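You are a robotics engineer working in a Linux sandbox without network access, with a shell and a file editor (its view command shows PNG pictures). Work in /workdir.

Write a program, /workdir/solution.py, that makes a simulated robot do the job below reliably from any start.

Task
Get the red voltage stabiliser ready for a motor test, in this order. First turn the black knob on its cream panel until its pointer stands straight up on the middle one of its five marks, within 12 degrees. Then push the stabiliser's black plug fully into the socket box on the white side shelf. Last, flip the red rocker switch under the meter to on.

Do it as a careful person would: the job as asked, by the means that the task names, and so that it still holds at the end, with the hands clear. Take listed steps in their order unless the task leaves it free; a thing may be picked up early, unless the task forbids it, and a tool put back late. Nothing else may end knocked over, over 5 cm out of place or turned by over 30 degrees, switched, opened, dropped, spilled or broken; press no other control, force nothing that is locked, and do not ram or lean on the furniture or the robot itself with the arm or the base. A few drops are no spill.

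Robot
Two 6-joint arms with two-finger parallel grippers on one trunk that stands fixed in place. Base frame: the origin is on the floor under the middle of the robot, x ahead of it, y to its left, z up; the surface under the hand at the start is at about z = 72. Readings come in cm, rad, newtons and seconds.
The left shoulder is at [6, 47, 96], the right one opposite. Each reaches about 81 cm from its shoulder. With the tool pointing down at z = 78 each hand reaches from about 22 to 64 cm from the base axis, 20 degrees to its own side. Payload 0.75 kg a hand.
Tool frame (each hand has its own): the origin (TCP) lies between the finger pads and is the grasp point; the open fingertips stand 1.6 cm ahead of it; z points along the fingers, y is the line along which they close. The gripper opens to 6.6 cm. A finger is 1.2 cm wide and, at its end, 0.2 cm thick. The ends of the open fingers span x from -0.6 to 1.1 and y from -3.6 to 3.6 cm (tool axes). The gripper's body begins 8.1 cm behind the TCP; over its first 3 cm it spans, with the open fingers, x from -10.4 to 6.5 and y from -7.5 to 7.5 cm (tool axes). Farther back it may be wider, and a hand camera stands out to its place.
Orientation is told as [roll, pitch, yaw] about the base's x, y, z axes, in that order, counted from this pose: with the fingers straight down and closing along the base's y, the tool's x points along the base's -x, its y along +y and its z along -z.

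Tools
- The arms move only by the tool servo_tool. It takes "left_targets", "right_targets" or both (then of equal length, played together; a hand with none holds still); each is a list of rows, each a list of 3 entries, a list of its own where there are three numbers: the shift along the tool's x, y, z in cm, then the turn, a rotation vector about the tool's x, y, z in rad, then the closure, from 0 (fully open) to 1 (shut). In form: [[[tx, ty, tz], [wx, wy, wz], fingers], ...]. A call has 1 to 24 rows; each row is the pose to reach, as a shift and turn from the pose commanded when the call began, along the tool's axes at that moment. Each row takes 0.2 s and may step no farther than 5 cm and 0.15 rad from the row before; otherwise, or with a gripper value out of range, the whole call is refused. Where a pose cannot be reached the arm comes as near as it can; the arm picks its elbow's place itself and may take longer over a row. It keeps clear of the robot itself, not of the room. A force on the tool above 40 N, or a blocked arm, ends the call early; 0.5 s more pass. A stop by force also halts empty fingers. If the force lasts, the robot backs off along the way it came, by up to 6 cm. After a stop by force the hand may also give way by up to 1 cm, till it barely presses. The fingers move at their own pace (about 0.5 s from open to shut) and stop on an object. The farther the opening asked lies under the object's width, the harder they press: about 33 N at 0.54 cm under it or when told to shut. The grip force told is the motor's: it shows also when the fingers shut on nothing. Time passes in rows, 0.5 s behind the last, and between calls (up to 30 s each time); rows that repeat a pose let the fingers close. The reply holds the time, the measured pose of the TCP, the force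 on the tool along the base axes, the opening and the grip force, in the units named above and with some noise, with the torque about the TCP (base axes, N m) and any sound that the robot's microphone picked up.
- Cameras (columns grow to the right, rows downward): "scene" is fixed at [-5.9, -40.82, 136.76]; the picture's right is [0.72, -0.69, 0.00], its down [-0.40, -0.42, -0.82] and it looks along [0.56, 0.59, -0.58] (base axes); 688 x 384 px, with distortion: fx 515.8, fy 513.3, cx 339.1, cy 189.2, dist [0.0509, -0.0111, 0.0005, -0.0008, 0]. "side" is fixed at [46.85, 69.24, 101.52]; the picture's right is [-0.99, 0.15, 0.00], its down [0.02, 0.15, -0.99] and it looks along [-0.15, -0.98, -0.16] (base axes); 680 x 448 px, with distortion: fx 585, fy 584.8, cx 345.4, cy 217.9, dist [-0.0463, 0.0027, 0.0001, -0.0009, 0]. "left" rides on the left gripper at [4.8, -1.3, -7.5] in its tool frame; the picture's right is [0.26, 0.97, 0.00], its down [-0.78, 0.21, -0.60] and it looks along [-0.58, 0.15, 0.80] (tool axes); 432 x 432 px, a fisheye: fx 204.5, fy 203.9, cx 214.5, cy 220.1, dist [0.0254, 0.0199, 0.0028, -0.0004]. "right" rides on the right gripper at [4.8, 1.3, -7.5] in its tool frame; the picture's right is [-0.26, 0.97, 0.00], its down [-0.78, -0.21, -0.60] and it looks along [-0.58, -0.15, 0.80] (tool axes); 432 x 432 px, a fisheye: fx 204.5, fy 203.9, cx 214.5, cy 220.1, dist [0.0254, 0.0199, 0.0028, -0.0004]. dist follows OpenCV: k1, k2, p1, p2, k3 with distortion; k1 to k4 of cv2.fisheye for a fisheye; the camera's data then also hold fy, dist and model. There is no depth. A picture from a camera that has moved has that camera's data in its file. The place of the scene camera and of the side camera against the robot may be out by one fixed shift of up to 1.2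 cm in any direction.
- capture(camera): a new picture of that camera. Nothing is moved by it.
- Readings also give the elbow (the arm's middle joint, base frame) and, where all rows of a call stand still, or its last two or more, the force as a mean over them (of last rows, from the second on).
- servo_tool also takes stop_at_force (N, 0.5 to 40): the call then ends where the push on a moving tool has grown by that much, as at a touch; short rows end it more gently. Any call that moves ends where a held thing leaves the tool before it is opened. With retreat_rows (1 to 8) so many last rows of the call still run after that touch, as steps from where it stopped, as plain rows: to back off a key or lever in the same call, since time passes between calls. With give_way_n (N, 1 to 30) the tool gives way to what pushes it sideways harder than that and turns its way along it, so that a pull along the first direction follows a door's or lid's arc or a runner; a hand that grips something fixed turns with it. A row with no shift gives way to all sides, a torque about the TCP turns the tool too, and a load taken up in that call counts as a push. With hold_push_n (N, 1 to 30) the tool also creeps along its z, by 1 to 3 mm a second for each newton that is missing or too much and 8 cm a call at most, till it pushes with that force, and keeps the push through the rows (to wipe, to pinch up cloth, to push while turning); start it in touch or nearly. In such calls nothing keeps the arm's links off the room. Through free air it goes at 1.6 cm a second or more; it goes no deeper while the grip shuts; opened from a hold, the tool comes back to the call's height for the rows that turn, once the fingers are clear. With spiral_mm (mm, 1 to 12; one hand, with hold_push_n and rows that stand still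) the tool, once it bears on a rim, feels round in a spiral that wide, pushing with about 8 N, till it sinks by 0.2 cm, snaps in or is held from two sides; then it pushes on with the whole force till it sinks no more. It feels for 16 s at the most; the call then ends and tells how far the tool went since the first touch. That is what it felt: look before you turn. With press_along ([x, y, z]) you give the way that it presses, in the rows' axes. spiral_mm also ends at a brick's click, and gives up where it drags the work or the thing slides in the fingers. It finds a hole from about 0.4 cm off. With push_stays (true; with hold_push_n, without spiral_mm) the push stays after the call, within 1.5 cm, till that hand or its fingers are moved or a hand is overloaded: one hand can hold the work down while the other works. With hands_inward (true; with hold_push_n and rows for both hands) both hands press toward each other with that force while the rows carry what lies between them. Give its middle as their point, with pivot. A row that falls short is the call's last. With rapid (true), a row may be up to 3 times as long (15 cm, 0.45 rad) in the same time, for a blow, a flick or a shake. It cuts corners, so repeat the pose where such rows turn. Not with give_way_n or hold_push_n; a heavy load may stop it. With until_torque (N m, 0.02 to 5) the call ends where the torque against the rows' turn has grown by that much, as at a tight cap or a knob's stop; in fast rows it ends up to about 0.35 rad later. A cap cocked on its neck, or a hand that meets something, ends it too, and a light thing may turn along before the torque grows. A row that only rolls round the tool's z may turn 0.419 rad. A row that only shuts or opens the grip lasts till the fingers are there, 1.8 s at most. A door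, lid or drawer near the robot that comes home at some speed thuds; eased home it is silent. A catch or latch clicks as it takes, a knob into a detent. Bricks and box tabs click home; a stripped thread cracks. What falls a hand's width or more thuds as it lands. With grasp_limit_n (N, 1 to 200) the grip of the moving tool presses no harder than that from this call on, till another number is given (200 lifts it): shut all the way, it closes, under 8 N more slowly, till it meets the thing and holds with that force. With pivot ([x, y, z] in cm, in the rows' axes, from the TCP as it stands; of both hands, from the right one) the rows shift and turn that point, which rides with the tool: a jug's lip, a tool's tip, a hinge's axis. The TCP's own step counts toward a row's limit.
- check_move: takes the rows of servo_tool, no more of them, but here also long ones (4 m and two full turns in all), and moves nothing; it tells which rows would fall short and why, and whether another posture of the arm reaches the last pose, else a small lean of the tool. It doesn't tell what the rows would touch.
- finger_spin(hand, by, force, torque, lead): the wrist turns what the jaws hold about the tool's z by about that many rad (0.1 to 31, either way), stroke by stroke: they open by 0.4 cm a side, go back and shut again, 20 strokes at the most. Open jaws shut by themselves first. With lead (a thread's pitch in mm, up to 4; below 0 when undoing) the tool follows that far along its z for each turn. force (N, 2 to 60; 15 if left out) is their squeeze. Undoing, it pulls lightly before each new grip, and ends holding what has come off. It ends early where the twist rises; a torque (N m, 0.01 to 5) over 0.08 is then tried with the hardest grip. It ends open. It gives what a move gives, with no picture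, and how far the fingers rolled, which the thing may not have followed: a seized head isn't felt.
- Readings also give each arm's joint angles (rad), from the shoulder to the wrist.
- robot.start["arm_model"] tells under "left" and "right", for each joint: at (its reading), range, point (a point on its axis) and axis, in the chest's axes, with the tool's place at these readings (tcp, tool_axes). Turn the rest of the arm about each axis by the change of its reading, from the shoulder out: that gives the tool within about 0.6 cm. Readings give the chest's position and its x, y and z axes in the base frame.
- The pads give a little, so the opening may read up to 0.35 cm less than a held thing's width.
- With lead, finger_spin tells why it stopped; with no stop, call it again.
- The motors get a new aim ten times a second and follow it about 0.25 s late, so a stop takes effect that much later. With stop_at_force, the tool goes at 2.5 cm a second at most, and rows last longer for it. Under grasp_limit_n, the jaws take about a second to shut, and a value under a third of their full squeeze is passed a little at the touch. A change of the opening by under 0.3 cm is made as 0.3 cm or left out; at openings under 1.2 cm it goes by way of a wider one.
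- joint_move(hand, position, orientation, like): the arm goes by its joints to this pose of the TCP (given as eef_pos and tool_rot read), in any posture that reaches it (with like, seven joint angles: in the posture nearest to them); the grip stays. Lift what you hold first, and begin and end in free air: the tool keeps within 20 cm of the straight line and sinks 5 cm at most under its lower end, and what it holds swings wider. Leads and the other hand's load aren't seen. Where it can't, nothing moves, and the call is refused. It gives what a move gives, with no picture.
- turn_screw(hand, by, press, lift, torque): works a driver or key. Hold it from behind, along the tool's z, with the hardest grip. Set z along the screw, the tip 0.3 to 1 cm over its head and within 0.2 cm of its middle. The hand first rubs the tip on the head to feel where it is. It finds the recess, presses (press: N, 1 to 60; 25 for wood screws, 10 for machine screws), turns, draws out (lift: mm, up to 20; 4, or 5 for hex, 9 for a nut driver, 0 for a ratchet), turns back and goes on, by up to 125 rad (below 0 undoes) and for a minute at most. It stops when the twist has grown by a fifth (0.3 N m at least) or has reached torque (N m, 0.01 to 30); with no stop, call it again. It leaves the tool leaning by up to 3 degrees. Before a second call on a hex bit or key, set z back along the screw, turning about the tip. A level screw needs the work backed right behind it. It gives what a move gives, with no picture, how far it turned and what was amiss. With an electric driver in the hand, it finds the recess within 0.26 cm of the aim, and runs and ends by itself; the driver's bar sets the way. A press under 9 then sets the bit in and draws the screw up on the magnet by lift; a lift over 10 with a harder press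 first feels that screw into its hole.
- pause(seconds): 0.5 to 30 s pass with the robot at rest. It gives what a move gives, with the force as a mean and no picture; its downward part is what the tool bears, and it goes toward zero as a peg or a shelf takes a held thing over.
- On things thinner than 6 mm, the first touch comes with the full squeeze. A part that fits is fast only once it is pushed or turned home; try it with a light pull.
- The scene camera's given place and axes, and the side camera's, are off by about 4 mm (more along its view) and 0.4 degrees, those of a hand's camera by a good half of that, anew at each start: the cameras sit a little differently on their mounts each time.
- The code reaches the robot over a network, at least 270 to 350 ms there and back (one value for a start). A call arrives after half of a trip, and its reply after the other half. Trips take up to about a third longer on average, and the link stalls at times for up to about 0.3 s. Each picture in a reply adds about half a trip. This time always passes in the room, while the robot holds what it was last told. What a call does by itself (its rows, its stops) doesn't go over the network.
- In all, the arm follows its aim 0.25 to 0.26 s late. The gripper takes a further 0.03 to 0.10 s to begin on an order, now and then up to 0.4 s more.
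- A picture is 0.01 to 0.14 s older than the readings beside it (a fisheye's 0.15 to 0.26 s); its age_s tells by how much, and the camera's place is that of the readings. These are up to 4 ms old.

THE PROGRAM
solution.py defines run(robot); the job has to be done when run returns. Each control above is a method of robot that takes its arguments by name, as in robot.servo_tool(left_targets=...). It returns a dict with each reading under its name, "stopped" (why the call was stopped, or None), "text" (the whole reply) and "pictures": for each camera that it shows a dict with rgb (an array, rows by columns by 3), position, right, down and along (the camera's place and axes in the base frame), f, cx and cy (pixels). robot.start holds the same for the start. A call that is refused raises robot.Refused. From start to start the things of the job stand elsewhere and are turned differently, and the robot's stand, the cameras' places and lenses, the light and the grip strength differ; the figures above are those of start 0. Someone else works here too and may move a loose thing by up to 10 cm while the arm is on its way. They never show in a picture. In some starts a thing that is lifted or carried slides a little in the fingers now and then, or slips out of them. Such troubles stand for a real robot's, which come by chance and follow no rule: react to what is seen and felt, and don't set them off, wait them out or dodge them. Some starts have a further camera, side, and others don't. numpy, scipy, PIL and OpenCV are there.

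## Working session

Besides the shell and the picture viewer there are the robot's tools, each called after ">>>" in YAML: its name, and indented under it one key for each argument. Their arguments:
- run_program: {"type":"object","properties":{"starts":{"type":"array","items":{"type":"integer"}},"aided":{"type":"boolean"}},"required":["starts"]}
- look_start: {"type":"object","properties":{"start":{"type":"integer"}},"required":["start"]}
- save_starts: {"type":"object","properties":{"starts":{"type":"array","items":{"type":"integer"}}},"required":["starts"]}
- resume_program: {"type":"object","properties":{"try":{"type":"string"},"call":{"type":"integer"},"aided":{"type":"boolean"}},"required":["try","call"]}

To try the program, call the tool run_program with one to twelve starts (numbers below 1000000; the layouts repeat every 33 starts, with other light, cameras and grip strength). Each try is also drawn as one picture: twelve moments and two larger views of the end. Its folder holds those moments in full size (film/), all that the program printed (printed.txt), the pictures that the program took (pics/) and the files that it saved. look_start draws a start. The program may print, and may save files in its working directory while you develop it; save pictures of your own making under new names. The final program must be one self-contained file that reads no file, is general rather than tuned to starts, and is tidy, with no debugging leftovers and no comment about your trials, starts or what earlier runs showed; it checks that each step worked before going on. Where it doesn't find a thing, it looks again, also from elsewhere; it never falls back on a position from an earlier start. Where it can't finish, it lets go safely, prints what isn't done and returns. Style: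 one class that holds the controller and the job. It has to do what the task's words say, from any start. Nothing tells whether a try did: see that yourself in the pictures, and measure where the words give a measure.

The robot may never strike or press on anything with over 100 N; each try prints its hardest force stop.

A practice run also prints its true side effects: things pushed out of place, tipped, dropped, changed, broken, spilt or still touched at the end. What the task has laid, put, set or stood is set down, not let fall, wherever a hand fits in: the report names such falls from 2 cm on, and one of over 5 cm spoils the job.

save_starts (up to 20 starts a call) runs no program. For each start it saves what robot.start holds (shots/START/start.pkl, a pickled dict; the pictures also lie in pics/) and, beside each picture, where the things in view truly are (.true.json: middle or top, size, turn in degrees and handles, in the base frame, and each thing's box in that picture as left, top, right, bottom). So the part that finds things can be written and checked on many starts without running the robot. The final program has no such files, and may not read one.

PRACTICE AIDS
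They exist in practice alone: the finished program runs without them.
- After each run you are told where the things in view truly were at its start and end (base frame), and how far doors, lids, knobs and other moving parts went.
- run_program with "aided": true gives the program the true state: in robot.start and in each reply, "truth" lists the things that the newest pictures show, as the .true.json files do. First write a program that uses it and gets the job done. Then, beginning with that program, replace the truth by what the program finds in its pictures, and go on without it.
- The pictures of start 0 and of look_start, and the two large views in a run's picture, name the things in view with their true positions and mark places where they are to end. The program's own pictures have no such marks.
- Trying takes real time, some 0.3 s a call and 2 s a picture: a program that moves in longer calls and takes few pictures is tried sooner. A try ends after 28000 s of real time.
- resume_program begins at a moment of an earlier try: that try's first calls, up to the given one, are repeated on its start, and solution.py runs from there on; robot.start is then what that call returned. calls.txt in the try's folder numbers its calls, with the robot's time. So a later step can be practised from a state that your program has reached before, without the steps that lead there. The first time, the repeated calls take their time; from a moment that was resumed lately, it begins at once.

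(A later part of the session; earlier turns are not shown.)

>>> run_program:
  starts: [297,298,299,301,302,303,304,305,306,307,308,314]

```text
start 297: the program ran to its end; ended at 235 s after 90 calls; force stops 0; side effects: none; picture: runs/039_start297/film.png
truly, at the start (base frame, cm): boost knob middle [44.1, -19.7, 79.6], turned to 0.0 degrees (shut 0.0, open 160.0); stabiliser plug middle [38.7, 3.3, 74.0], turned -127.0 degrees; socket middle [57.3, 6.4, 72.5], turned 45.0 degrees; stabiliser switch middle [51.9, -11.1, 75.6], turned to -12.0 degrees (shut -12.0, open 12.0); voltage stabiliser middle [58.6, -26.3, 80.6], turned 50.0 degrees; purple slot pick middle [44.4, -30.2, 73.0], turned 140.0 degrees; bearing cup middle [41.9, -38.0, 72.8], turned 45.0 degrees; wooden tool handle middle [48.3, -36.2, 73.3], turned 146.0 degrees; insulation film square middle [25.2, -39.4, 72.0], its own corners [[26.6, -40.3, 72.0], [26.2, -38.0, 72.0], [23.9, -38.5, 72.0], [24.3, -40.7, 72.0]], 100% lying open; stabiliser cord middle [52.0, 6.2, 71.9]; insulation film square middle [27.4, -42.6, 72.0], its own corners [[27.5, -44.3, 72.0], [29.0, -42.6, 72.0], [27.2, -41.0, 72.0], [25.7, -42.7, 72.0]], 100% lying open; insulation film square middle [22.7, -41.9, 72.0], its own corners [[23.7, -43.2, 72.0], [24.0, -40.9, 72.0], [21.6, -40.6, 72.0], [21.4, -42.9, 72.0]], 100% lying open; insulation film square middle [24.8, -45.2, 72.0], its own corners [[24.5, -46.8, 72.0], [26.4, -45.6, 72.0], [25.2, -43.6, 72.0], [23.2, -44.8, 72.0]], 100% lying open; insulation film square middle [20.1, -44.5, 72.0], its own corners [[20.8, -46.0, 72.0], [21.7, -43.9, 72.0], [19.5, -42.9, 72.0], [18.6, -45.0, 72.0]], 100% lying open; capacitor with a cream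 lead middle [55.7, -41.1, 73.5], turned 146.0 degrees; insulation film square middle [22.3, -47.7, 72.0], its own corners [[21.5, -49.2, 72.0], [23.7, -48.6, 72.0], [23.1, -46.3, 72.0], [20.8, -46.9, 72.0]], 100% lying open
truly, at the end (base frame, cm): boost knob middle [44.1, -19.7, 79.6], turned to 80.0 degrees (shut 0.0, open 160.0); stabiliser plug middle [56.6, 7.0, 73.9], turned -134.0 degrees; socket middle [57.3, 6.4, 72.5], turned 45.0 degrees; stabiliser switch middle [51.9, -11.1, 75.8], turned to 12.0 degrees (shut -12.0, open 12.0); insulation film square middle [25.2, -39.4, 72.0], its own corners [[26.6, -40.3, 72.0], [26.2, -38.0, 72.0], [23.9, -38.5, 72.0], [24.3, -40.7, 72.0]], 100% lying open; insulation film square middle [27.4, -42.6, 72.0], its own corners [[27.5, -44.3, 72.0], [29.0, -42.6, 72.0], [27.2, -41.0, 72.0], [25.7, -42.7, 72.0]], 100% lying open; insulation film square middle [22.7, -41.9, 72.0], its own corners [[23.7, -43.2, 72.0], [24.0, -40.9, 72.0], [21.6, -40.6, 72.0], [21.4, -42.9, 72.0]], 100% lying open; insulation film square middle [24.8, -45.2, 72.0], its own corners [[24.5, -46.8, 72.0], [26.4, -45.6, 72.0], [25.2, -43.6, 72.0], [23.2, -44.8, 72.0]], 100% lying open; insulation film square middle [20.1, -44.5, 72.0], its own corners [[20.8, -46.0, 72.0], [21.7, -43.9, 72.0], [19.5, -42.9, 72.0], [18.6, -45.0, 72.0]], 100% lying open; insulation film square middle [22.3, -47.7, 72.0], its own corners [[21.5, -49.2, 72.0], [23.7, -48.6, 72.0], [23.1, -46.3, 72.0], [20.8, -46.9, 72.0]], 100% lying open; ball bearing middle [17.7, -49.2, 72.5], turned 45.0 degrees; bearing cup middle [41.9, -38.0, 72.8], turned 45.0 degrees; ball bearing middle [15.5, -53.0, 72.5], turned 45.0 degrees; purple slot pick middle [44.4, -30.2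, 73.0], turned 140.0 degrees; wooden tool handle middle [48.3, -36.2, 73.3], turned 146.0 degrees; small motor rotor middle [44.9, -51.4, 74.0], turned 107.0 degrees
truly, parts that move: boost knob turns from 0 (shut) to 160 (open) degrees: 0 at the start, 0 to 80.3 on the way, 80 at the end; stabiliser switch turns from -12 (shut) to 12 (open) degrees: -12 at the start, -12 to 12 on the way, 12 at the end; voltmeter needle turns from 0 (shut) to 90 (open) degrees: -0 at the start, -0 to 64.6 on the way, 64.6 at the end; small counter wheel turns from 0 (shut) to 360 (open) degrees: 0 at the start, 0 to 0 on the way, 0 at the end
SUM {'turn_knob': 2, 'find_plug': 1, 'confirm_plug': 1, 'restand_plug': 0, 'take_plug': 1, 'push_plug': 1, 'press_rocker': 1}

start 298: the program ran to its end; ended at 240 s after 99 calls; force stops 0; side effects: none; picture: runs/039_start298/film.png
truly, at the start (base frame, cm): boost knob middle [40.5, -16.1, 79.6], turned to 0.0 degrees (shut 0.0, open 160.0); stabiliser plug middle [40.8, -5.8, 74.0], turned -155.0 degrees; socket middle [53.7, 9.9, 72.5], turned 45.0 degrees; stabiliser switch middle [48.4, -7.5, 75.6], turned to -12.0 degrees (shut -12.0, open 12.0); voltage stabiliser middle [55.1, -22.8, 80.6], turned 50.0 degrees; purple slot pick middle [40.9, -26.6, 73.0], turned 140.0 degrees; wooden tool handle middle [44.7, -32.6, 73.3], turned 146.0 degrees; bearing cup middle [38.4, -34.5, 72.8], turned 45.0 degrees; steel pin middle [41.5, -40.5, 72.1], turned 45.0 degrees; capacitor with a cream lead middle [52.2, -37.6, 73.5], turned 146.0 degrees; insulation film square middle [21.7, -35.8, 72.0], its own corners [[23.1, -36.8, 72.0], [22.7, -34.5, 72.0], [20.3, -34.9, 72.0], [20.7, -37.2, 72.0]],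 100% lying open; insulation film square middle [23.8, -39.1, 72.0], its own corners [[24.0, -40.8, 72.0], [25.5, -39.0, 72.0], [23.7, -37.4, 72.0], [22.2, -39.2, 72.0]], 100% lying open; gas lighter middle [50.2, -42.7, 72.6], turned 7.0 degrees; small motor rotor middle [41.4, -47.9, 74.0], turned 107.0 degrees; insulation film square middle [19.2, -38.4, 72.0], its own corners [[20.2, -39.7, 72.0], [20.5, -37.4, 72.0], [18.1, -37.1, 72.0], [17.8, -39.4, 72.0]], 100% lying open; insulation film square middle [21.3, -41.6, 72.0], its own corners [[20.9, -43.3, 72.0], [22.9, -42.1, 72.0], [21.6, -40.0, 72.0], [19.7, -41.2, 72.0]], 100% lying open
truly, at the end (base frame, cm): boost knob middle [40.5, -16.1, 79.6], turned to 80.0 degrees (shut 0.0, open 160.0); stabiliser plug middle [53.1, 10.6, 73.9], turned -134.0 degrees; socket middle [53.7, 9.9, 72.5], turned 45.0 degrees; stabiliser switch middle [48.4, -7.6, 75.8], turned to 12.0 degrees (shut -12.0, open 12.0); insulation film square middle [23.8, -39.1, 72.0], its own corners [[24.0, -40.8, 72.0], [25.5, -39.0, 72.0], [23.7, -37.4, 72.0], [22.2, -39.2, 72.0]], 100% lying open; insulation film square middle [21.7, -35.8, 72.0], its own corners [[23.1, -36.8, 72.0], [22.7, -34.5, 72.0], [20.3, -34.9, 72.0], [20.7, -37.2, 72.0]], 100% lying open; insulation film square middle [21.3, -41.6, 72.0], its own corners [[20.9, -43.3, 72.0], [22.9, -42.1, 72.0], [21.6, -40.0, 72.0], [19.7, -41.2, 72.0]], 100% lying open; insulation film square middle [19.2, -38.4, 72.0], its own corners [[20.2, -39.7, 72.0], [20.5, -37.4, 72.0], [18.1, -37.1, 72.0], [17.8, -39.4, 72.0]], 100% lying open; bearing cup middle [38.4, -34.5, 72.8], turned 45.0 degrees; insulation film square middle [18.7, -44.2, 72.0], its own corners [[17.9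, -45.7, 72.0], [20.2, -45.1, 72.0], [19.5, -42.7, 72.0], [17.3, -43.3, 72.0]], 100% lying open; insulation film square middle [16.6, -40.9, 72.0], its own corners [[17.2, -42.5, 72.0], [18.2, -40.4, 72.0], [16.0, -39.4, 72.0], [15.1, -41.5, 72.0]], 100% lying open; small motor rotor middle [41.4, -47.9, 74.0], turned 107.0 degrees; wooden tool handle middle [44.7, -32.6, 73.3], turned 146.0 degrees; purple slot pick middle [40.9, -26.6, 73.0], turned 140.0 degrees; gas lighter middle [50.2, -42.7, 72.6], turned 7.0 degrees; voltage stabiliser middle [55.1, -22.8, 80.6], turned 50.0 degrees
truly, parts that move: boost knob turns from 0 (shut) to 160 (open) degrees: 0 at the start, 0 to 80.8 on the way, 80 at the end; stabiliser switch turns from -12 (shut) to 12 (open) degrees: -12 at the start, -12 to 12 on the way, 12 at the end; voltmeter needle turns from 0 (shut) to 90 (open) degrees: -0 at the start, -0 to 64.6 on the way, 64.6 at the end; spindle clamp disc slides from 0 (shut) to 90 (open) mm: 0 at the start, 0 to 0 on the way, 0 at the end
SUM {'turn_knob': 2, 'find_plug': 1, 'confirm_plug': 1, 'restand_plug': 0, 'take_plug': 1, 'push_plug': 1, 'press_rocker': 1}

start 299: the program ran to its end; ended at 369 s after 114 calls; force stops 0; side effects: none; picture: runs/039_start299/film.png
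truly, at the start (base frame, cm): boost knob middle [55.1, -7.7, 79.6], turned to 0.0 degrees (shut 0.0, open 160.0); stabiliser plug middle [33.2, 1.0, 74.0], turned 61.0 degrees; socket middle [46.0, 20.0, 72.5], turned 90.0 degrees; stabiliser switch middle [54.5, 3.9, 75.6], turned to -12.0 degrees (shut -12.0, open 12.0); stabiliser cord middle [51.7, 7.1, 75.2]; shallow liner tin middle [58.5, -64.0, 73.1], turned 90.0 degrees; wiping rag middle [58.4, -77.7, 72.3], its own corners [[64.6, -84.0, 72.3], [63.4, -71.2, 72.3], [52.7, -71.5, 72.4], [53.7, -84.3, 72.3]], 100% lying open; fibre slot wedge middle [55.8, -56.1, 72.1], turned 104.0 degrees; voltage stabiliser middle [70.1, -2.1, 80.6], turned 95.0 degrees; fibre slot wedge middle [57.7, -56.5, 72.1], turned 96.0 degrees; fibre slot wedge middle [59.6, -56.1, 72.1], turned 88.0 degrees; steel varnish cup middle [58.5, -93.0, 75.1], turned 90.0 degrees; ball bearing middle [58.5, -51.5, 72.5], turned 90.0 degrees; fibre slot wedge middle [61.5, -56.5, 72.1], turned 80.0 degrees; ball bearing middle [57.3, -47.3, 72.5], turned 90.0 degrees; fan rotor middle [67.6, -70.5, 74.3], turned -180.0 degrees
truly, at the end (base frame, cm): boost knob middle [55.1, -7.7, 79.6], turned to 80.0 degrees (shut 0.0, open 160.0); stabiliser plug middle [46.9, 20.0, 73.9], turned 90.0 degrees; socket middle [46.0, 20.0, 72.5], turned 90.0 degrees; stabiliser switch middle [54.5, 3.9, 75.8], turned to 12.0 degrees (shut -12.0, open 12.0); insulation film square middle [55.7, -38.6, 72.0], its own corners [[57.4, -38.7, 72.0], [56.0, -36.9, 72.0], [54.1, -38.4, 72.0], [55.5, -40.2, 72.0]], 100% lying open; insulation film square middle [55.7, -35.0, 72.0], its own corners [[57.3, -34.7, 72.0], [55.5, -33.3, 72.0], [54.1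, -35.3, 72.0], [56.0, -36.6, 72.0]], 100% lying open; insulation film square middle [55.7, -42.2, 72.0], its own corners [[57.2, -42.8, 72.0], [56.4, -40.7, 72.0], [54.2, -41.5, 72.0], [55.0, -43.7, 72.0]], 100% lying open
truly, parts that move: boost knob turns from 0 (shut) to 160 (open) degrees: 0 at the start, 0 to 80 on the way, 80 at the end; stabiliser switch turns from -12 (shut) to 12 (open) degrees: -12 at the start, -12 to 12 on the way, 12 at the end; voltmeter needle turns from 0 (shut) to 90 (open) degrees: -0 at the start, -0 to 64.6 on the way, 64.6 at the end
SUM {'turn_knob': 2, 'find_plug': 1, 'confirm_plug': 5, 'restand_plug': 0, 'take_plug': 1, 'push_plug': 1, 'press_rocker': 1}

start 301: the program ran to its end; ended at 236 s after 91 calls; force stops 0; side effects: none; picture: runs/039_start301/film.png
truly, at the start (base frame, cm): boost knob middle [44.1, -19.7, 79.6], turned to 0.0 degrees (shut 0.0, open 160.0); stabiliser plug middle [35.4, 5.8, 74.0], turned -10.0 degrees; socket middle [57.3, 6.4, 72.5], turned 45.0 degrees; stabiliser switch middle [51.9, -11.1, 75.6], turned to -12.0 degrees (shut -12.0, open 12.0); voltage stabiliser middle [58.6, -26.3, 80.6], turned 50.0 degrees; purple slot pick middle [44.4, -30.2, 73.0], turned 140.0 degrees; stabiliser cord middle [51.7, -0.6, 74.9]; bearing cup middle [41.9, -38.0, 72.8], turned 45.0 degrees; wooden tool handle middle [48.3, -36.2, 73.3], turned 146.0 degrees; insulation film square middle [25.2, -39.4, 72.0], its own corners [[26.6, -40.3, 72.0], [26.2, -38.0, 72.0], [23.9, -38.5, 72.0], [24.3, -40.7, 72.0]], 100% lying open; insulation film square middle [27.4, -42.6, 72.0], its own corners [[27.5, -44.3, 72.0], [29.0, -42.6, 72.0], [27.2, -41.0, 72.0], [25.7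, -42.7, 72.0]], 100% lying open; steel pin middle [45.1, -44.0, 72.1], turned 45.0 degrees; insulation film square middle [22.7, -41.9, 72.0], its own corners [[23.7, -43.2, 72.0], [24.0, -40.9, 72.0], [21.6, -40.6, 72.0], [21.4, -42.9, 72.0]], 100% lying open; insulation film square middle [24.8, -45.2, 72.0], its own corners [[24.5, -46.8, 72.0], [26.4, -45.6, 72.0], [25.2, -43.6, 72.0], [23.2, -44.8, 72.0]], 100% lying open; insulation film square middle [20.1, -44.5, 72.0], its own corners [[20.8, -46.0, 72.0], [21.7, -43.9, 72.0], [19.5, -42.9, 72.0], [18.6, -45.0, 72.0]], 100% lying open; insulation film square middle [22.3, -47.7, 72.0], its own corners [[21.5, -49.2, 72.0], [23.7, -48.6, 72.0], [23.1, -46.3, 72.0], [20.8, -46.9, 72.0]], 100% lying open
truly, at the end (base frame, cm): boost knob middle [44.1, -19.7, 79.6], turned to 80.0 degrees (shut 0.0, open 160.0); stabiliser plug middle [57.9, 5.7, 73.9], turned 44.0 degrees; socket middle [57.3, 6.4, 72.5], turned 45.0 degrees; stabiliser switch middle [51.9, -11.1, 75.8], turned to 12.0 degrees (shut -12.0, open 12.0); insulation film square middle [25.2, -39.4, 72.0], its own corners [[26.6, -40.3, 72.0], [26.2, -38.0, 72.0], [23.9, -38.5, 72.0], [24.3, -40.7, 72.0]], 100% lying open; insulation film square middle [27.4, -42.6, 72.0], its own corners [[27.5, -44.3, 72.0], [29.0, -42.6, 72.0], [27.2, -41.0, 72.0], [25.7, -42.7, 72.0]], 100% lying open; insulation film square middle [22.7, -41.9, 72.0], its own corners [[23.7, -43.2, 72.0], [24.0, -40.9, 72.0], [21.6, -40.6, 72.0], [21.4, -42.9, 72.0]], 100% lying open; insulation film square middle [24.8, -45.2, 72.0], its own corners [[24.5, -46.8, 72.0], [26.4, -45.6, 72.0], [25.2, -43.6, 72.0], [23.2, -44.8, 72.0]], 100% lying open; insulation film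 square middle [20.1, -44.5, 72.0], its own corners [[20.8, -46.0, 72.0], [21.7, -43.9, 72.0], [19.5, -42.9, 72.0], [18.6, -45.0, 72.0]], 100% lying open; insulation film square middle [22.3, -47.7, 72.0], its own corners [[21.5, -49.2, 72.0], [23.7, -48.6, 72.0], [23.1, -46.3, 72.0], [20.8, -46.9, 72.0]], 100% lying open; bearing cup middle [41.9, -38.0, 72.8], turned 45.0 degrees; ball bearing middle [17.7, -49.2, 72.5], turned 45.0 degrees; purple slot pick middle [44.4, -30.2, 73.0], turned 140.0 degrees; wooden tool handle middle [48.3, -36.2, 73.3], turned 146.0 degrees; small motor rotor middle [44.9, -51.4, 74.0], turned 107.0 degrees; voltage stabiliser middle [58.6, -26.3, 80.6], turned 50.0 degrees
truly, parts that move: boost knob turns from 0 (shut) to 160 (open) degrees: 0 at the start, 0 to 80 on the way, 80 at the end; stabiliser switch turns from -12 (shut) to 12 (open) degrees: -12 at the start, -12 to 12 on the way, 12 at the end; voltmeter needle turns from 0 (shut) to 90 (open) degrees: -0 at the start, -0 to 64.6 on the way, 64.6 at the end
SUM {'turn_knob': 2, 'find_plug': 1, 'confirm_plug': 1, 'restand_plug': 0, 'take_plug': 1, 'push_plug': 1, 'press_rocker': 1}

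start 302: the program ran to its end; ended at 318 s after 120 calls; force stops 0; side effects: none; picture: runs/039_start302/film.png
truly, at the start (base frame, cm): boost knob middle [40.5, -16.1, 79.6], turned to 0.0 degrees (shut 0.0, open 160.0); stabiliser plug middle [36.3, -12.6, 74.0], turned -158.0 degrees; socket middle [53.7, 9.9, 72.5], turned 45.0 degrees; stabiliser switch middle [48.4, -7.6, 75.6], turned to -12.0 degrees (shut -12.0, open 12.0); voltage stabiliser middle [55.1, -22.8, 80.6], turned 50.0 degrees; purple slot pick middle [40.9, -26.6, 73.0], turned 140.0 degrees; wooden tool handle middle [44.7, -32.6, 73.3], turned 146.0 degrees; stabiliser cord middle [44.0, 4.4, 74.5]; bearing cup middle [38.4, -34.5, 72.8], turned 45.0 degrees; steel pin middle [41.5, -40.5, 72.1], turned 45.0 degrees; capacitor with a cream lead middle [52.2, -37.6, 73.5], turned 146.0 degrees; gas lighter middle [50.2, -42.7, 72.6], turned 7.0 degrees; insulation film square middle [21.7, -35.9, 72.0], its own corners [[23.1, -36.8, 72.0], [22.7, -34.5, 72.0], [20.3, -34.9, 72.0], [20.7, -37.2, 72.0]], 100% lying open; insulation film square middle [23.8, -39.1, 72.0], its own corners [[24.0, -40.8, 72.0], [25.5, -39.0, 72.0], [23.7, -37.5, 72.0], [22.2, -39.2, 72.0]], 100% lying open; green wire offcut middle [46.4, -46.2, 72.1], turned 45.0 degrees; sandpaper piece middle [51.3, -44.7, 72.0], its own corners [[49.6, -45.4, 72.0], [53.2, -45.2, 72.0], [53.1, -44.0, 72.0], [49.5, -44.1, 72.0]], 100% lying open
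truly, at the end (base frame, cm): boost knob middle [40.5, -16.1, 79.6], turned to 80.0 degrees (shut 0.0, open 160.0); stabiliser plug middle [53.1, 10.6, 73.9], turned -134.0 degrees; socket middle [53.7, 9.9, 72.5], turned 45.0 degrees; stabiliser switch middle [48.4, -7.6, 75.8], turned to 12.0 degrees (shut -12.0, open 12.0); insulation film square middle [23.8, -39.1, 72.0], its own corners [[24.0, -40.8, 72.0], [25.5, -39.0, 72.0], [23.7, -37.5, 72.0], [22.2, -39.2, 72.0]], 100% lying open; insulation film square middle [21.7, -35.9, 72.0], its own corners [[23.1, -36.8, 72.0], [22.7, -34.5, 72.0], [20.3, -34.9, 72.0], [20.7, -37.2, 72.0]], 100% lying open; insulation film square middle [21.3, -41.7, 72.0], its own corners [[20.9, -43.3, 72.0], [22.9, -42.1, 72.0], [21.6, -40.0, 72.0], [19.7, -41.2, 72.0]], 100% lying open; insulation film square middle [19.2, -38.4, 72.0], its own corners [[20.2, -39.7, 72.0], [20.5, -37.4, 72.0], [18.1, -37.1, 72.0], [17.8, -39.4, 72.0]], 100% lying open; bearing cup middle [38.4, -34.5, 72.8], turned 45.0 degrees; insulation film square middle [18.7, -44.2, 72.0], its own corners [[17.9, -45.7, 72.0], [20.2, -45.1, 72.0], [19.5, -42.7, 72.0], [17.3, -43.3, 72.0]], 100% lying open; insulation film square middle [16.6, -40.9, 72.0], its own corners [[17.2, -42.5, 72.0], [18.2, -40.4, 72.0], [16.0, -39.4, 72.0], [15.0, -41.5, 72.0]], 100% lying open; steel pin middle [41.5, -40.5, 72.1], turned 45.0 degrees; ball bearing middle [14.1, -45.7, 72.5], turned 45.0 degrees; small motor rotor middle [41.4, -47.9, 74.0], turned 107.0 degrees; wooden tool handle middle [44.7, -32.6, 73.3], turned 146.0 degrees; purple slot pick middle [40.9, -26.6, 73.0], turned 140.0 degrees
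truly, parts that move: boost knob turns from 0 (shut) to 160 (open) degrees: 0 at the start, 0 to 80.2 on the way, 80 at the end; stabiliser switch turns from -12 (shut) to 12 (open) degrees: -12 at the start, -12 to 12 on the way, 12 at the end; voltmeter needle turns from 0 (shut) to 90 (open) degrees: -0 at the start, -0 to 64.6 on the way, 64.6 at the end; small counter wheel turns from 0 (shut) to 360 (open) degrees: 0 at the start, 0 to 0 on the way, 0 at the end
Trouble: the plug has slid too far in the fingers
SUM {'turn_knob': 2, 'find_plug': 2, 'confirm_plug': 2, 'restand_plug': 0, 'take_plug': 2, 'push_plug': 1, 'press_rocker': 1}

start 303: the program ran to its end; ended at 288 s after 116 calls; force stops 0; side effects: none; picture: runs/039_start303/film.png
truly, at the start (base frame, cm): boost knob middle [44.1, -12.6, 79.6], turned to 0.0 degrees (shut 0.0, open 160.0); stabiliser plug middle [40.5, -4.7, 74.0], turned 175.0 degrees; socket middle [57.3, 13.4, 72.5], turned 45.0 degrees; stabiliser switch middle [51.9, -4.0, 75.6], turned to -12.0 degrees (shut -12.0, open 12.0); voltage stabiliser middle [58.6, -19.3, 80.6], turned 50.0 degrees; purple slot pick middle [44.4, -23.1, 73.0], turned 140.0 degrees; bearing cup middle [41.9, -30.9, 72.8], turned 45.0 degrees; wooden tool handle middle [48.3, -29.1, 73.3], turned 146.0 degrees; stabiliser cord middle [53.0, 9.0, 72.8]; insulation film square middle [25.2, -32.3, 72.0], its own corners [[26.6, -33.2, 72.0], [26.2, -31.0, 72.0], [23.9, -31.4, 72.0], [24.3, -33.7, 72.0]], 100% lying open; steel pin middle [45.1, -37.0, 72.1], turned 45.0 degrees; insulation film square middle [27.4, -35.6, 72.0], its own corners [[27.5, -37.2, 72.0], [29.0, -35.5, 72.0], [27.2, -33.9, 72.0], [25.7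, -35.7, 72.0]], 100% lying open; lighter button middle [50.0, -38.9, 72.6], slid to -0.0 (shut 0.0, open 0.4); capacitor with a cream lead middle [55.7, -34.0, 73.5], turned 146.0 degrees; insulation film square middle [22.7, -34.9, 72.0], its own corners [[23.7, -36.2, 72.0], [24.0, -33.9, 72.0], [21.6, -33.6, 72.0], [21.4, -35.9, 72.0]], 100% lying open; insulation film square middle [24.8, -38.1, 72.0], its own corners [[24.5, -39.7, 72.0], [26.4, -38.5, 72.0], [25.2, -36.5, 72.0], [23.2, -37.7, 72.0]], 100% lying open
truly, at the end (base frame, cm): boost knob middle [44.1, -12.6, 79.6], turned to 80.0 degrees (shut 0.0, open 160.0); stabiliser plug middle [56.6, 14.1, 73.9], turned -134.0 degrees; socket middle [57.3, 13.4, 72.5], turned 45.0 degrees; stabiliser switch middle [51.9, -4.0, 75.8], turned to 12.0 degrees (shut -12.0, open 12.0); insulation film square middle [24.8, -38.1, 72.0], its own corners [[24.5, -39.7, 72.0], [26.4, -38.5, 72.0], [25.2, -36.5, 72.0], [23.2, -37.7, 72.0]], 100% lying open; insulation film square middle [27.4, -35.6, 72.0], its own corners [[27.5, -37.2, 72.0], [29.0, -35.5, 72.0], [27.2, -33.9, 72.0], [25.7, -35.7, 72.0]], 100% lying open; insulation film square middle [22.7, -34.9, 72.0], its own corners [[23.7, -36.2, 72.0], [24.0, -33.9, 72.0], [21.6, -33.6, 72.0], [21.4, -35.9, 72.0]], 100% lying open; insulation film square middle [22.3, -40.7, 72.0], its own corners [[21.5, -42.1, 72.0], [23.7, -41.5, 72.0], [23.1, -39.2, 72.0], [20.8, -39.8, 72.0]], 100% lying open; insulation film square middle [25.2, -32.3, 72.0], its own corners [[26.6, -33.2, 72.0], [26.2, -31.0, 72.0], [23.9, -31.4, 72.0], [24.3, -33.7, 72.0]], 100% lying open; insulation film square middle [20.1, -37.4, 72.0], its own corners [[20.8, -38.9, 72.0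], [21.7, -36.8, 72.0], [19.5, -35.9, 72.0], [18.6, -38.0, 72.0]], 100% lying open; ball bearing middle [17.7, -42.1, 72.5], turned 45.0 degrees; ball bearing middle [15.5, -46.0, 72.5], turned 45.0 degrees; bearing cup middle [41.9, -30.9, 72.8], turned 45.0 degrees; small motor rotor middle [44.9, -44.3, 74.0], turned 107.0 degrees; wooden tool handle middle [48.3, -29.1, 73.3], turned 146.0 degrees; purple slot pick middle [44.4, -23.1, 73.0], turned 140.0 degrees
truly, parts that move: boost knob turns from 0 (shut) to 160 (open) degrees: 0 at the start, 0 to 80.6 on the way, 80 at the end; stabiliser switch turns from -12 (shut) to 12 (open) degrees: -12 at the start, -12 to 12 on the way, 12 at the end; lighter button slides from 0 (shut) to 4 (open) mm: -0 at the start, -0 to -0 on the way, -0 at the end; voltmeter needle turns from 0 (shut) to 90 (open) degrees: -0 at the start, -0 to 64.8 on the way, 64.6 at the end
SUM {'turn_knob': 2, 'find_plug': 1, 'confirm_plug': 1, 'restand_plug': 0, 'take_plug': 1, 'push_plug': 1, 'press_rocker': 3}

start 304: the program ran to its end; ended at 243 s after 95 calls; force stops 0; side effects: none; picture: runs/039_start304/film.png
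truly, at the start (base frame, cm): boost knob middle [40.5, -16.1, 79.6], turned to 0.0 degrees (shut 0.0, open 160.0); stabiliser plug middle [30.1, -2.0, 74.0], turned 148.0 degrees; socket middle [53.7, 9.9, 72.5], turned 45.0 degrees; stabiliser switch middle [48.4, -7.6, 75.6], turned to -12.0 degrees (shut -12.0, open 12.0); voltage stabiliser middle [55.1, -22.8, 80.6], turned 50.0 degrees; purple slot pick middle [40.9, -26.6, 73.0], turned 140.0 degrees; stabiliser cord middle [48.3, 7.1, 73.0]; wooden tool handle middle [44.7, -32.6, 73.3], turned 146.0 degrees; bearing cup middle [38.4, -34.5, 72.8], turned 45.0 degrees; insulation film square middle [21.7, -35.9, 72.0], its own corners [[23.1, -36.8, 72.0], [22.7, -34.5, 72.0], [20.3, -34.9, 72.0], [20.7, -37.2, 72.0]], 100% lying open; capacitor with a cream lead middle [52.2, -37.6, 73.5], turned 146.0 degrees; insulation film square middle [23.8, -39.1, 72.0], its own corners [[24.0, -40.8, 72.0], [25.5, -39.0, 72.0], [23.7, -37.5, 72.0], [22.2, -39.2, 72.0]], 100% lying open; gas lighter middle [50.2, -42.7, 72.6], turned 7.0 degrees; insulation film square middle [19.2, -38.4, 72.0], its own corners [[20.2, -39.7, 72.0], [20.5, -37.4, 72.0], [18.1, -37.1, 72.0], [17.8, -39.4, 72.0]], 100% lying open; insulation film square middle [21.3, -41.7, 72.0], its own corners [[20.9, -43.3, 72.0], [22.9, -42.1, 72.0], [21.6, -40.0, 72.0], [19.7, -41.2, 72.0]], 100% lying open; binding string middle [59.2, -39.4, 72.1]
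truly, at the end (base frame, cm): boost knob middle [40.5, -16.1, 79.6], turned to 80.0 degrees (shut 0.0, open 160.0); stabiliser plug middle [53.1, 10.6, 73.9], turned -135.0 degrees; socket middle [53.7, 9.9, 72.5], turned 45.0 degrees; stabiliser switch middle [48.3, -7.6, 75.8], turned to 12.0 degrees (shut -12.0, open 12.0); insulation film square middle [23.8, -39.1, 72.0], its own corners [[24.0, -40.8, 72.0], [25.5, -39.0, 72.0], [23.7, -37.5, 72.0], [22.2, -39.2, 72.0]], 100% lying open; insulation film square middle [21.7, -35.9, 72.0], its own corners [[23.1, -36.8, 72.0], [22.7, -34.5, 72.0], [20.3, -34.9, 72.0], [20.7, -37.2, 72.0]], 100% lying open; insulation film square middle [21.3, -41.7, 72.0], its own corners [[20.9, -43.3, 72.0], [22.9, -42.1, 72.0], [21.6, -40.0, 72.0], [19.7, -41.2, 72.0]], 100% lying open; insulation film square middle [19.2, -38.4, 72.0], its own corners [[20.2, -39.7, 72.0], [20.5, -37.4, 72.0], [18.1, -37.1, 72.0], [17.8, -39.4, 72.0]], 100% lying open; bearing cup middle [38.4, -34.5, 72.8], turned 45.0 degrees; insulation film square middle [18.7, -44.2, 72.0], its own corners [[17.9, -45.7, 72.0], [20.2, -45.1, 72.0], [19.5, -42.7, 72.0], [17.3, -43.3, 72.0]], 100% lying open; insulation film square middle [16.6, -40.9, 72.0], its own corners [[17.2, -42.5, 72.0], [18.2, -40.4, 72.0], [16.0, -39.4, 72.0], [15.0, -41.5, 72.0]], 100% lying open; small motor rotor middle [41.4, -47.9, 74.0], turned 107.0 degrees; wooden tool handle middle [44.7, -32.6, 73.3], turned 146.0 degrees; purple slot pick middle [40.9, -26.6, 73.0], turned 140.0 degrees; gas lighter middle [50.2, -42.7, 72.6], turned 7.0 degrees; voltage stabiliser middle [55.1, -22.8, 80.6], turned 50.0 degrees
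truly, parts that move: boost knob turns from 0 (shut) to 160 (open) degrees: 0 at the start, 0 to 80.5 on the way, 80 at the end; stabiliser switch turns from -12 (shut) to 12 (open) degrees: -12 at the start, -12 to 12 on the way, 12 at the end; voltmeter needle turns from 0 (shut) to 90 (open) degrees: -0 at the start, -0 to 64.6 on the way, 64.6 at the end; spindle clamp disc slides from 0 (shut) to 90 (open) mm: 0 at the start, 0 to 0 on the way, 0 at the end
SUM {'turn_knob': 2, 'find_plug': 1, 'confirm_plug': 1, 'restand_plug': 0, 'take_plug': 1, 'push_plug': 1, 'press_rocker': 1}

start 305: the program ran to its end; ended at 238 s after 92 calls; force stops 0; side effects: none; picture: runs/039_start305/film.png
truly, at the start (base frame, cm): boost knob middle [40.5, -16.1, 79.6], turned to 0.0 degrees (shut 0.0, open 160.0); stabiliser plug middle [43.4, -2.7, 74.0], turned -135.0 degrees; socket middle [53.7, 9.9, 72.5], turned 45.0 degrees; stabiliser switch middle [48.4, -7.6, 75.6], turned to -12.0 degrees (shut -12.0, open 12.0); voltage stabiliser middle [55.1, -22.8, 80.6], turned 50.0 degrees; purple slot pick middle [40.9, -26.6, 73.0], turned 140.0 degrees; wooden tool handle middle [44.7, -32.6, 73.3], turned 146.0 degrees; bearing cup middle [38.4, -34.5, 72.8], turned 45.0 degrees; insulation film square middle [21.7, -35.9, 72.0], its own corners [[23.1, -36.8, 72.0], [22.7, -34.5, 72.0], [20.3, -34.9, 72.0], [20.7, -37.2, 72.0]], 100% lying open; insulation film square middle [23.8, -39.1, 72.0], its own corners [[24.0, -40.8, 72.0], [25.5, -39.0, 72.0], [23.7, -37.5, 72.0], [22.2, -39.2, 72.0]], 100% lying open; capacitor with a cream lead middle [52.2, -37.6, 73.5], turned 146.0 degrees; insulation film square middle [19.2, -38.4,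 72.0], its own corners [[20.2, -39.7, 72.0], [20.5, -37.4, 72.0], [18.1, -37.1, 72.0], [17.8, -39.4, 72.0]], 100% lying open; insulation film square middle [21.3, -41.7, 72.0], its own corners [[20.9, -43.3, 72.0], [22.9, -42.1, 72.0], [21.6, -40.0, 72.0], [19.7, -41.2, 72.0]], 100% lying open; stabiliser cord middle [54.7, 0.9, 71.8]; small motor rotor middle [41.4, -47.9, 74.0], turned 107.0 degrees; insulation film square middle [16.6, -40.9, 72.0], its own corners [[17.2, -42.5, 72.0], [18.2, -40.4, 72.0], [16.0, -39.4, 72.0], [15.0, -41.5, 72.0]], 100% lying open
truly, at the end (base frame, cm): boost knob middle [40.5, -16.1, 79.6], turned to 80.0 degrees (shut 0.0, open 160.0); stabiliser plug middle [53.1, 10.6, 73.9], turned -135.0 degrees; socket middle [53.7, 9.9, 72.5], turned 45.0 degrees; stabiliser switch middle [48.4, -7.6, 75.8], turned to 12.0 degrees (shut -12.0, open 12.0); insulation film square middle [23.8, -39.1, 72.0], its own corners [[24.0, -40.8, 72.0], [25.5, -39.0, 72.0], [23.7, -37.5, 72.0], [22.2, -39.2, 72.0]], 100% lying open; insulation film square middle [21.7, -35.9, 72.0], its own corners [[23.1, -36.8, 72.0], [22.7, -34.5, 72.0], [20.3, -34.9, 72.0], [20.7, -37.2, 72.0]], 100% lying open; insulation film square middle [21.3, -41.7, 72.0], its own corners [[20.9, -43.3, 72.0], [22.9, -42.1, 72.0], [21.6, -40.0, 72.0], [19.7, -41.2, 72.0]], 100% lying open; insulation film square middle [19.2, -38.4, 72.0], its own corners [[20.2, -39.7, 72.0], [20.5, -37.4, 72.0], [18.1, -37.1, 72.0], [17.8, -39.4, 72.0]], 100% lying open; bearing cup middle [38.4, -34.5, 72.8], turned 45.0 degrees; insulation film square middle [18.7, -44.2, 72.0], its own corners [[17.9, -45.7, 72.0], [20.2, -45.1, 72.0], [19.5, -42.7, 72.0], [17.3, -43.3, 72.0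]], 100% lying open; insulation film square middle [16.6, -40.9, 72.0], its own corners [[17.2, -42.5, 72.0], [18.2, -40.4, 72.0], [16.0, -39.4, 72.0], [15.0, -41.5, 72.0]], 100% lying open; ball bearing middle [14.1, -45.7, 72.5], turned 45.0 degrees; small motor rotor middle [41.4, -47.9, 74.0], turned 107.0 degrees; wooden tool handle middle [44.7, -32.6, 73.3], turned 146.0 degrees; purple slot pick middle [40.9, -26.6, 73.0], turned 140.0 degrees; ball bearing middle [12.0, -49.5, 72.5], turned 45.0 degrees
truly, parts that move: boost knob turns from 0 (shut) to 160 (open) degrees: 0 at the start, 0 to 81.1 on the way, 80 at the end; stabiliser switch turns from -12 (shut) to 12 (open) degrees: -12 at the start, -12 to 12 on the way, 12 at the end; voltmeter needle turns from 0 (shut) to 90 (open) degrees: -0 at the start, -0 to 64.6 on the way, 64.6 at the end
SUM {'turn_knob': 2, 'find_plug': 1, 'confirm_plug': 1, 'restand_plug': 0, 'take_plug': 1, 'push_plug': 1, 'press_rocker': 1}

start 306: the program ran to its end; ended at 229 s after 91 calls; force stops 0; side effects: none; picture: runs/039_start306/film.png
truly, at the start (base frame, cm): boost knob middle [44.1, -19.7, 79.6], turned to 0.0 degrees (shut 0.0, open 160.0); stabiliser plug middle [37.9, -10.3, 74.0], turned -159.0 degrees; socket middle [57.3, 6.4, 72.5], turned 45.0 degrees; stabiliser switch middle [51.9, -11.1, 75.6], turned to -12.0 degrees (shut -12.0, open 12.0); voltage stabiliser middle [58.6, -26.3, 80.6], turned 50.0 degrees; stabiliser cord middle [50.2, 2.7, 73.4]; purple slot pick middle [44.4, -30.1, 73.0], turned 140.0 degrees; wooden tool handle middle [48.3, -36.2, 73.3], turned 146.0 degrees; bearing cup middle [42.0, -38.0, 72.8], turned 45.0 degrees; steel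 pin middle [45.1, -44.0, 72.1], turned 45.0 degrees; capacitor with a cream lead middle [55.7, -41.1, 73.5], turned 146.0 degrees; gas lighter middle [53.7, -46.2, 72.6], turned 7.0 degrees; small motor rotor middle [44.9, -51.4, 74.0], turned 107.0 degrees; insulation film square middle [27.4, -42.6, 72.0], its own corners [[27.5, -44.3, 72.0], [29.0, -42.6, 72.0], [27.2, -41.0, 72.0], [25.7, -42.7, 72.0]], 100% lying open; insulation film square middle [25.2, -39.4, 72.0], its own corners [[26.6, -40.3, 72.0], [26.2, -38.0, 72.0], [23.9, -38.5, 72.0], [24.3, -40.7, 72.0]], 100% lying open; spindle clamp disc middle [66.9, -58.0, 90.8], slid to 0.0 (shut 0.0, open 9.0)
truly, at the end (base frame, cm): boost knob middle [44.1, -19.7, 79.6], turned to 80.0 degrees (shut 0.0, open 160.0); stabiliser plug middle [56.6, 7.0, 73.9], turned -134.0 degrees; socket middle [57.3, 6.4, 72.5], turned 45.0 degrees; stabiliser switch middle [51.9, -11.1, 75.8], turned to 12.0 degrees (shut -12.0, open 12.0); insulation film square middle [25.2, -39.4, 72.0], its own corners [[26.6, -40.3, 72.0], [26.2, -38.0, 72.0], [23.9, -38.5, 72.0], [24.3, -40.7, 72.0]], 100% lying open; insulation film square middle [27.4, -42.6, 72.0], its own corners [[27.5, -44.3, 72.0], [29.0, -42.6, 72.0], [27.2, -41.0, 72.0], [25.7, -42.7, 72.0]], 100% lying open; insulation film square middle [22.7, -41.9, 72.0], its own corners [[23.7, -43.2, 72.0], [24.0, -40.9, 72.0], [21.6, -40.6, 72.0], [21.4, -42.9, 72.0]], 100% lying open; insulation film square middle [24.8, -45.2, 72.0], its own corners [[24.5, -46.8, 72.0], [26.4, -45.6, 72.0], [25.2, -43.6, 72.0], [23.2, -44.8, 72.0]], 100% lying open; insulation film square middle [20.2, -44.5, 72.0], its own corners [[20.8, -46.0, 72.0], [21.7, -43.9, 72.0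], [19.5, -42.9, 72.0], [18.6, -45.0, 72.0]], 100% lying open; insulation film square middle [22.3, -47.7, 72.0], its own corners [[21.5, -49.2, 72.0], [23.7, -48.6, 72.0], [23.1, -46.3, 72.0], [20.9, -46.9, 72.0]], 100% lying open; bearing cup middle [42.0, -38.0, 72.8], turned 45.0 degrees; ball bearing middle [17.7, -49.2, 72.5], turned 45.0 degrees; purple slot pick middle [44.4, -30.1, 73.0], turned 140.0 degrees; ball bearing middle [15.6, -53.0, 72.5], turned 45.0 degrees; wooden tool handle middle [48.3, -36.2, 73.3], turned 146.0 degrees; small motor rotor middle [44.9, -51.4, 74.0], turned 107.0 degrees
truly, parts that move: boost knob turns from 0 (shut) to 160 (open) degrees: 0 at the start, 0 to 80.3 on the way, 80 at the end; stabiliser switch turns from -12 (shut) to 12 (open) degrees: -12 at the start, -12 to 12 on the way, 12 at the end; spindle clamp disc slides from 0 (shut) to 90 (open) mm: 0 at the start, 0 to 0 on the way, 0 at the end; voltmeter needle turns from 0 (shut) to 90 (open) degrees: -0 at the start, -0 to 64.6 on the way, 64.6 at the end; small counter wheel turns from 0 (shut) to 360 (open) degrees: 0 at the start, 0 to 0 on the way, 0 at the end
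SUM {'turn_knob': 2, 'find_plug': 1, 'confirm_plug': 1, 'restand_plug': 0, 'take_plug': 1, 'push_plug': 1, 'press_rocker': 1}

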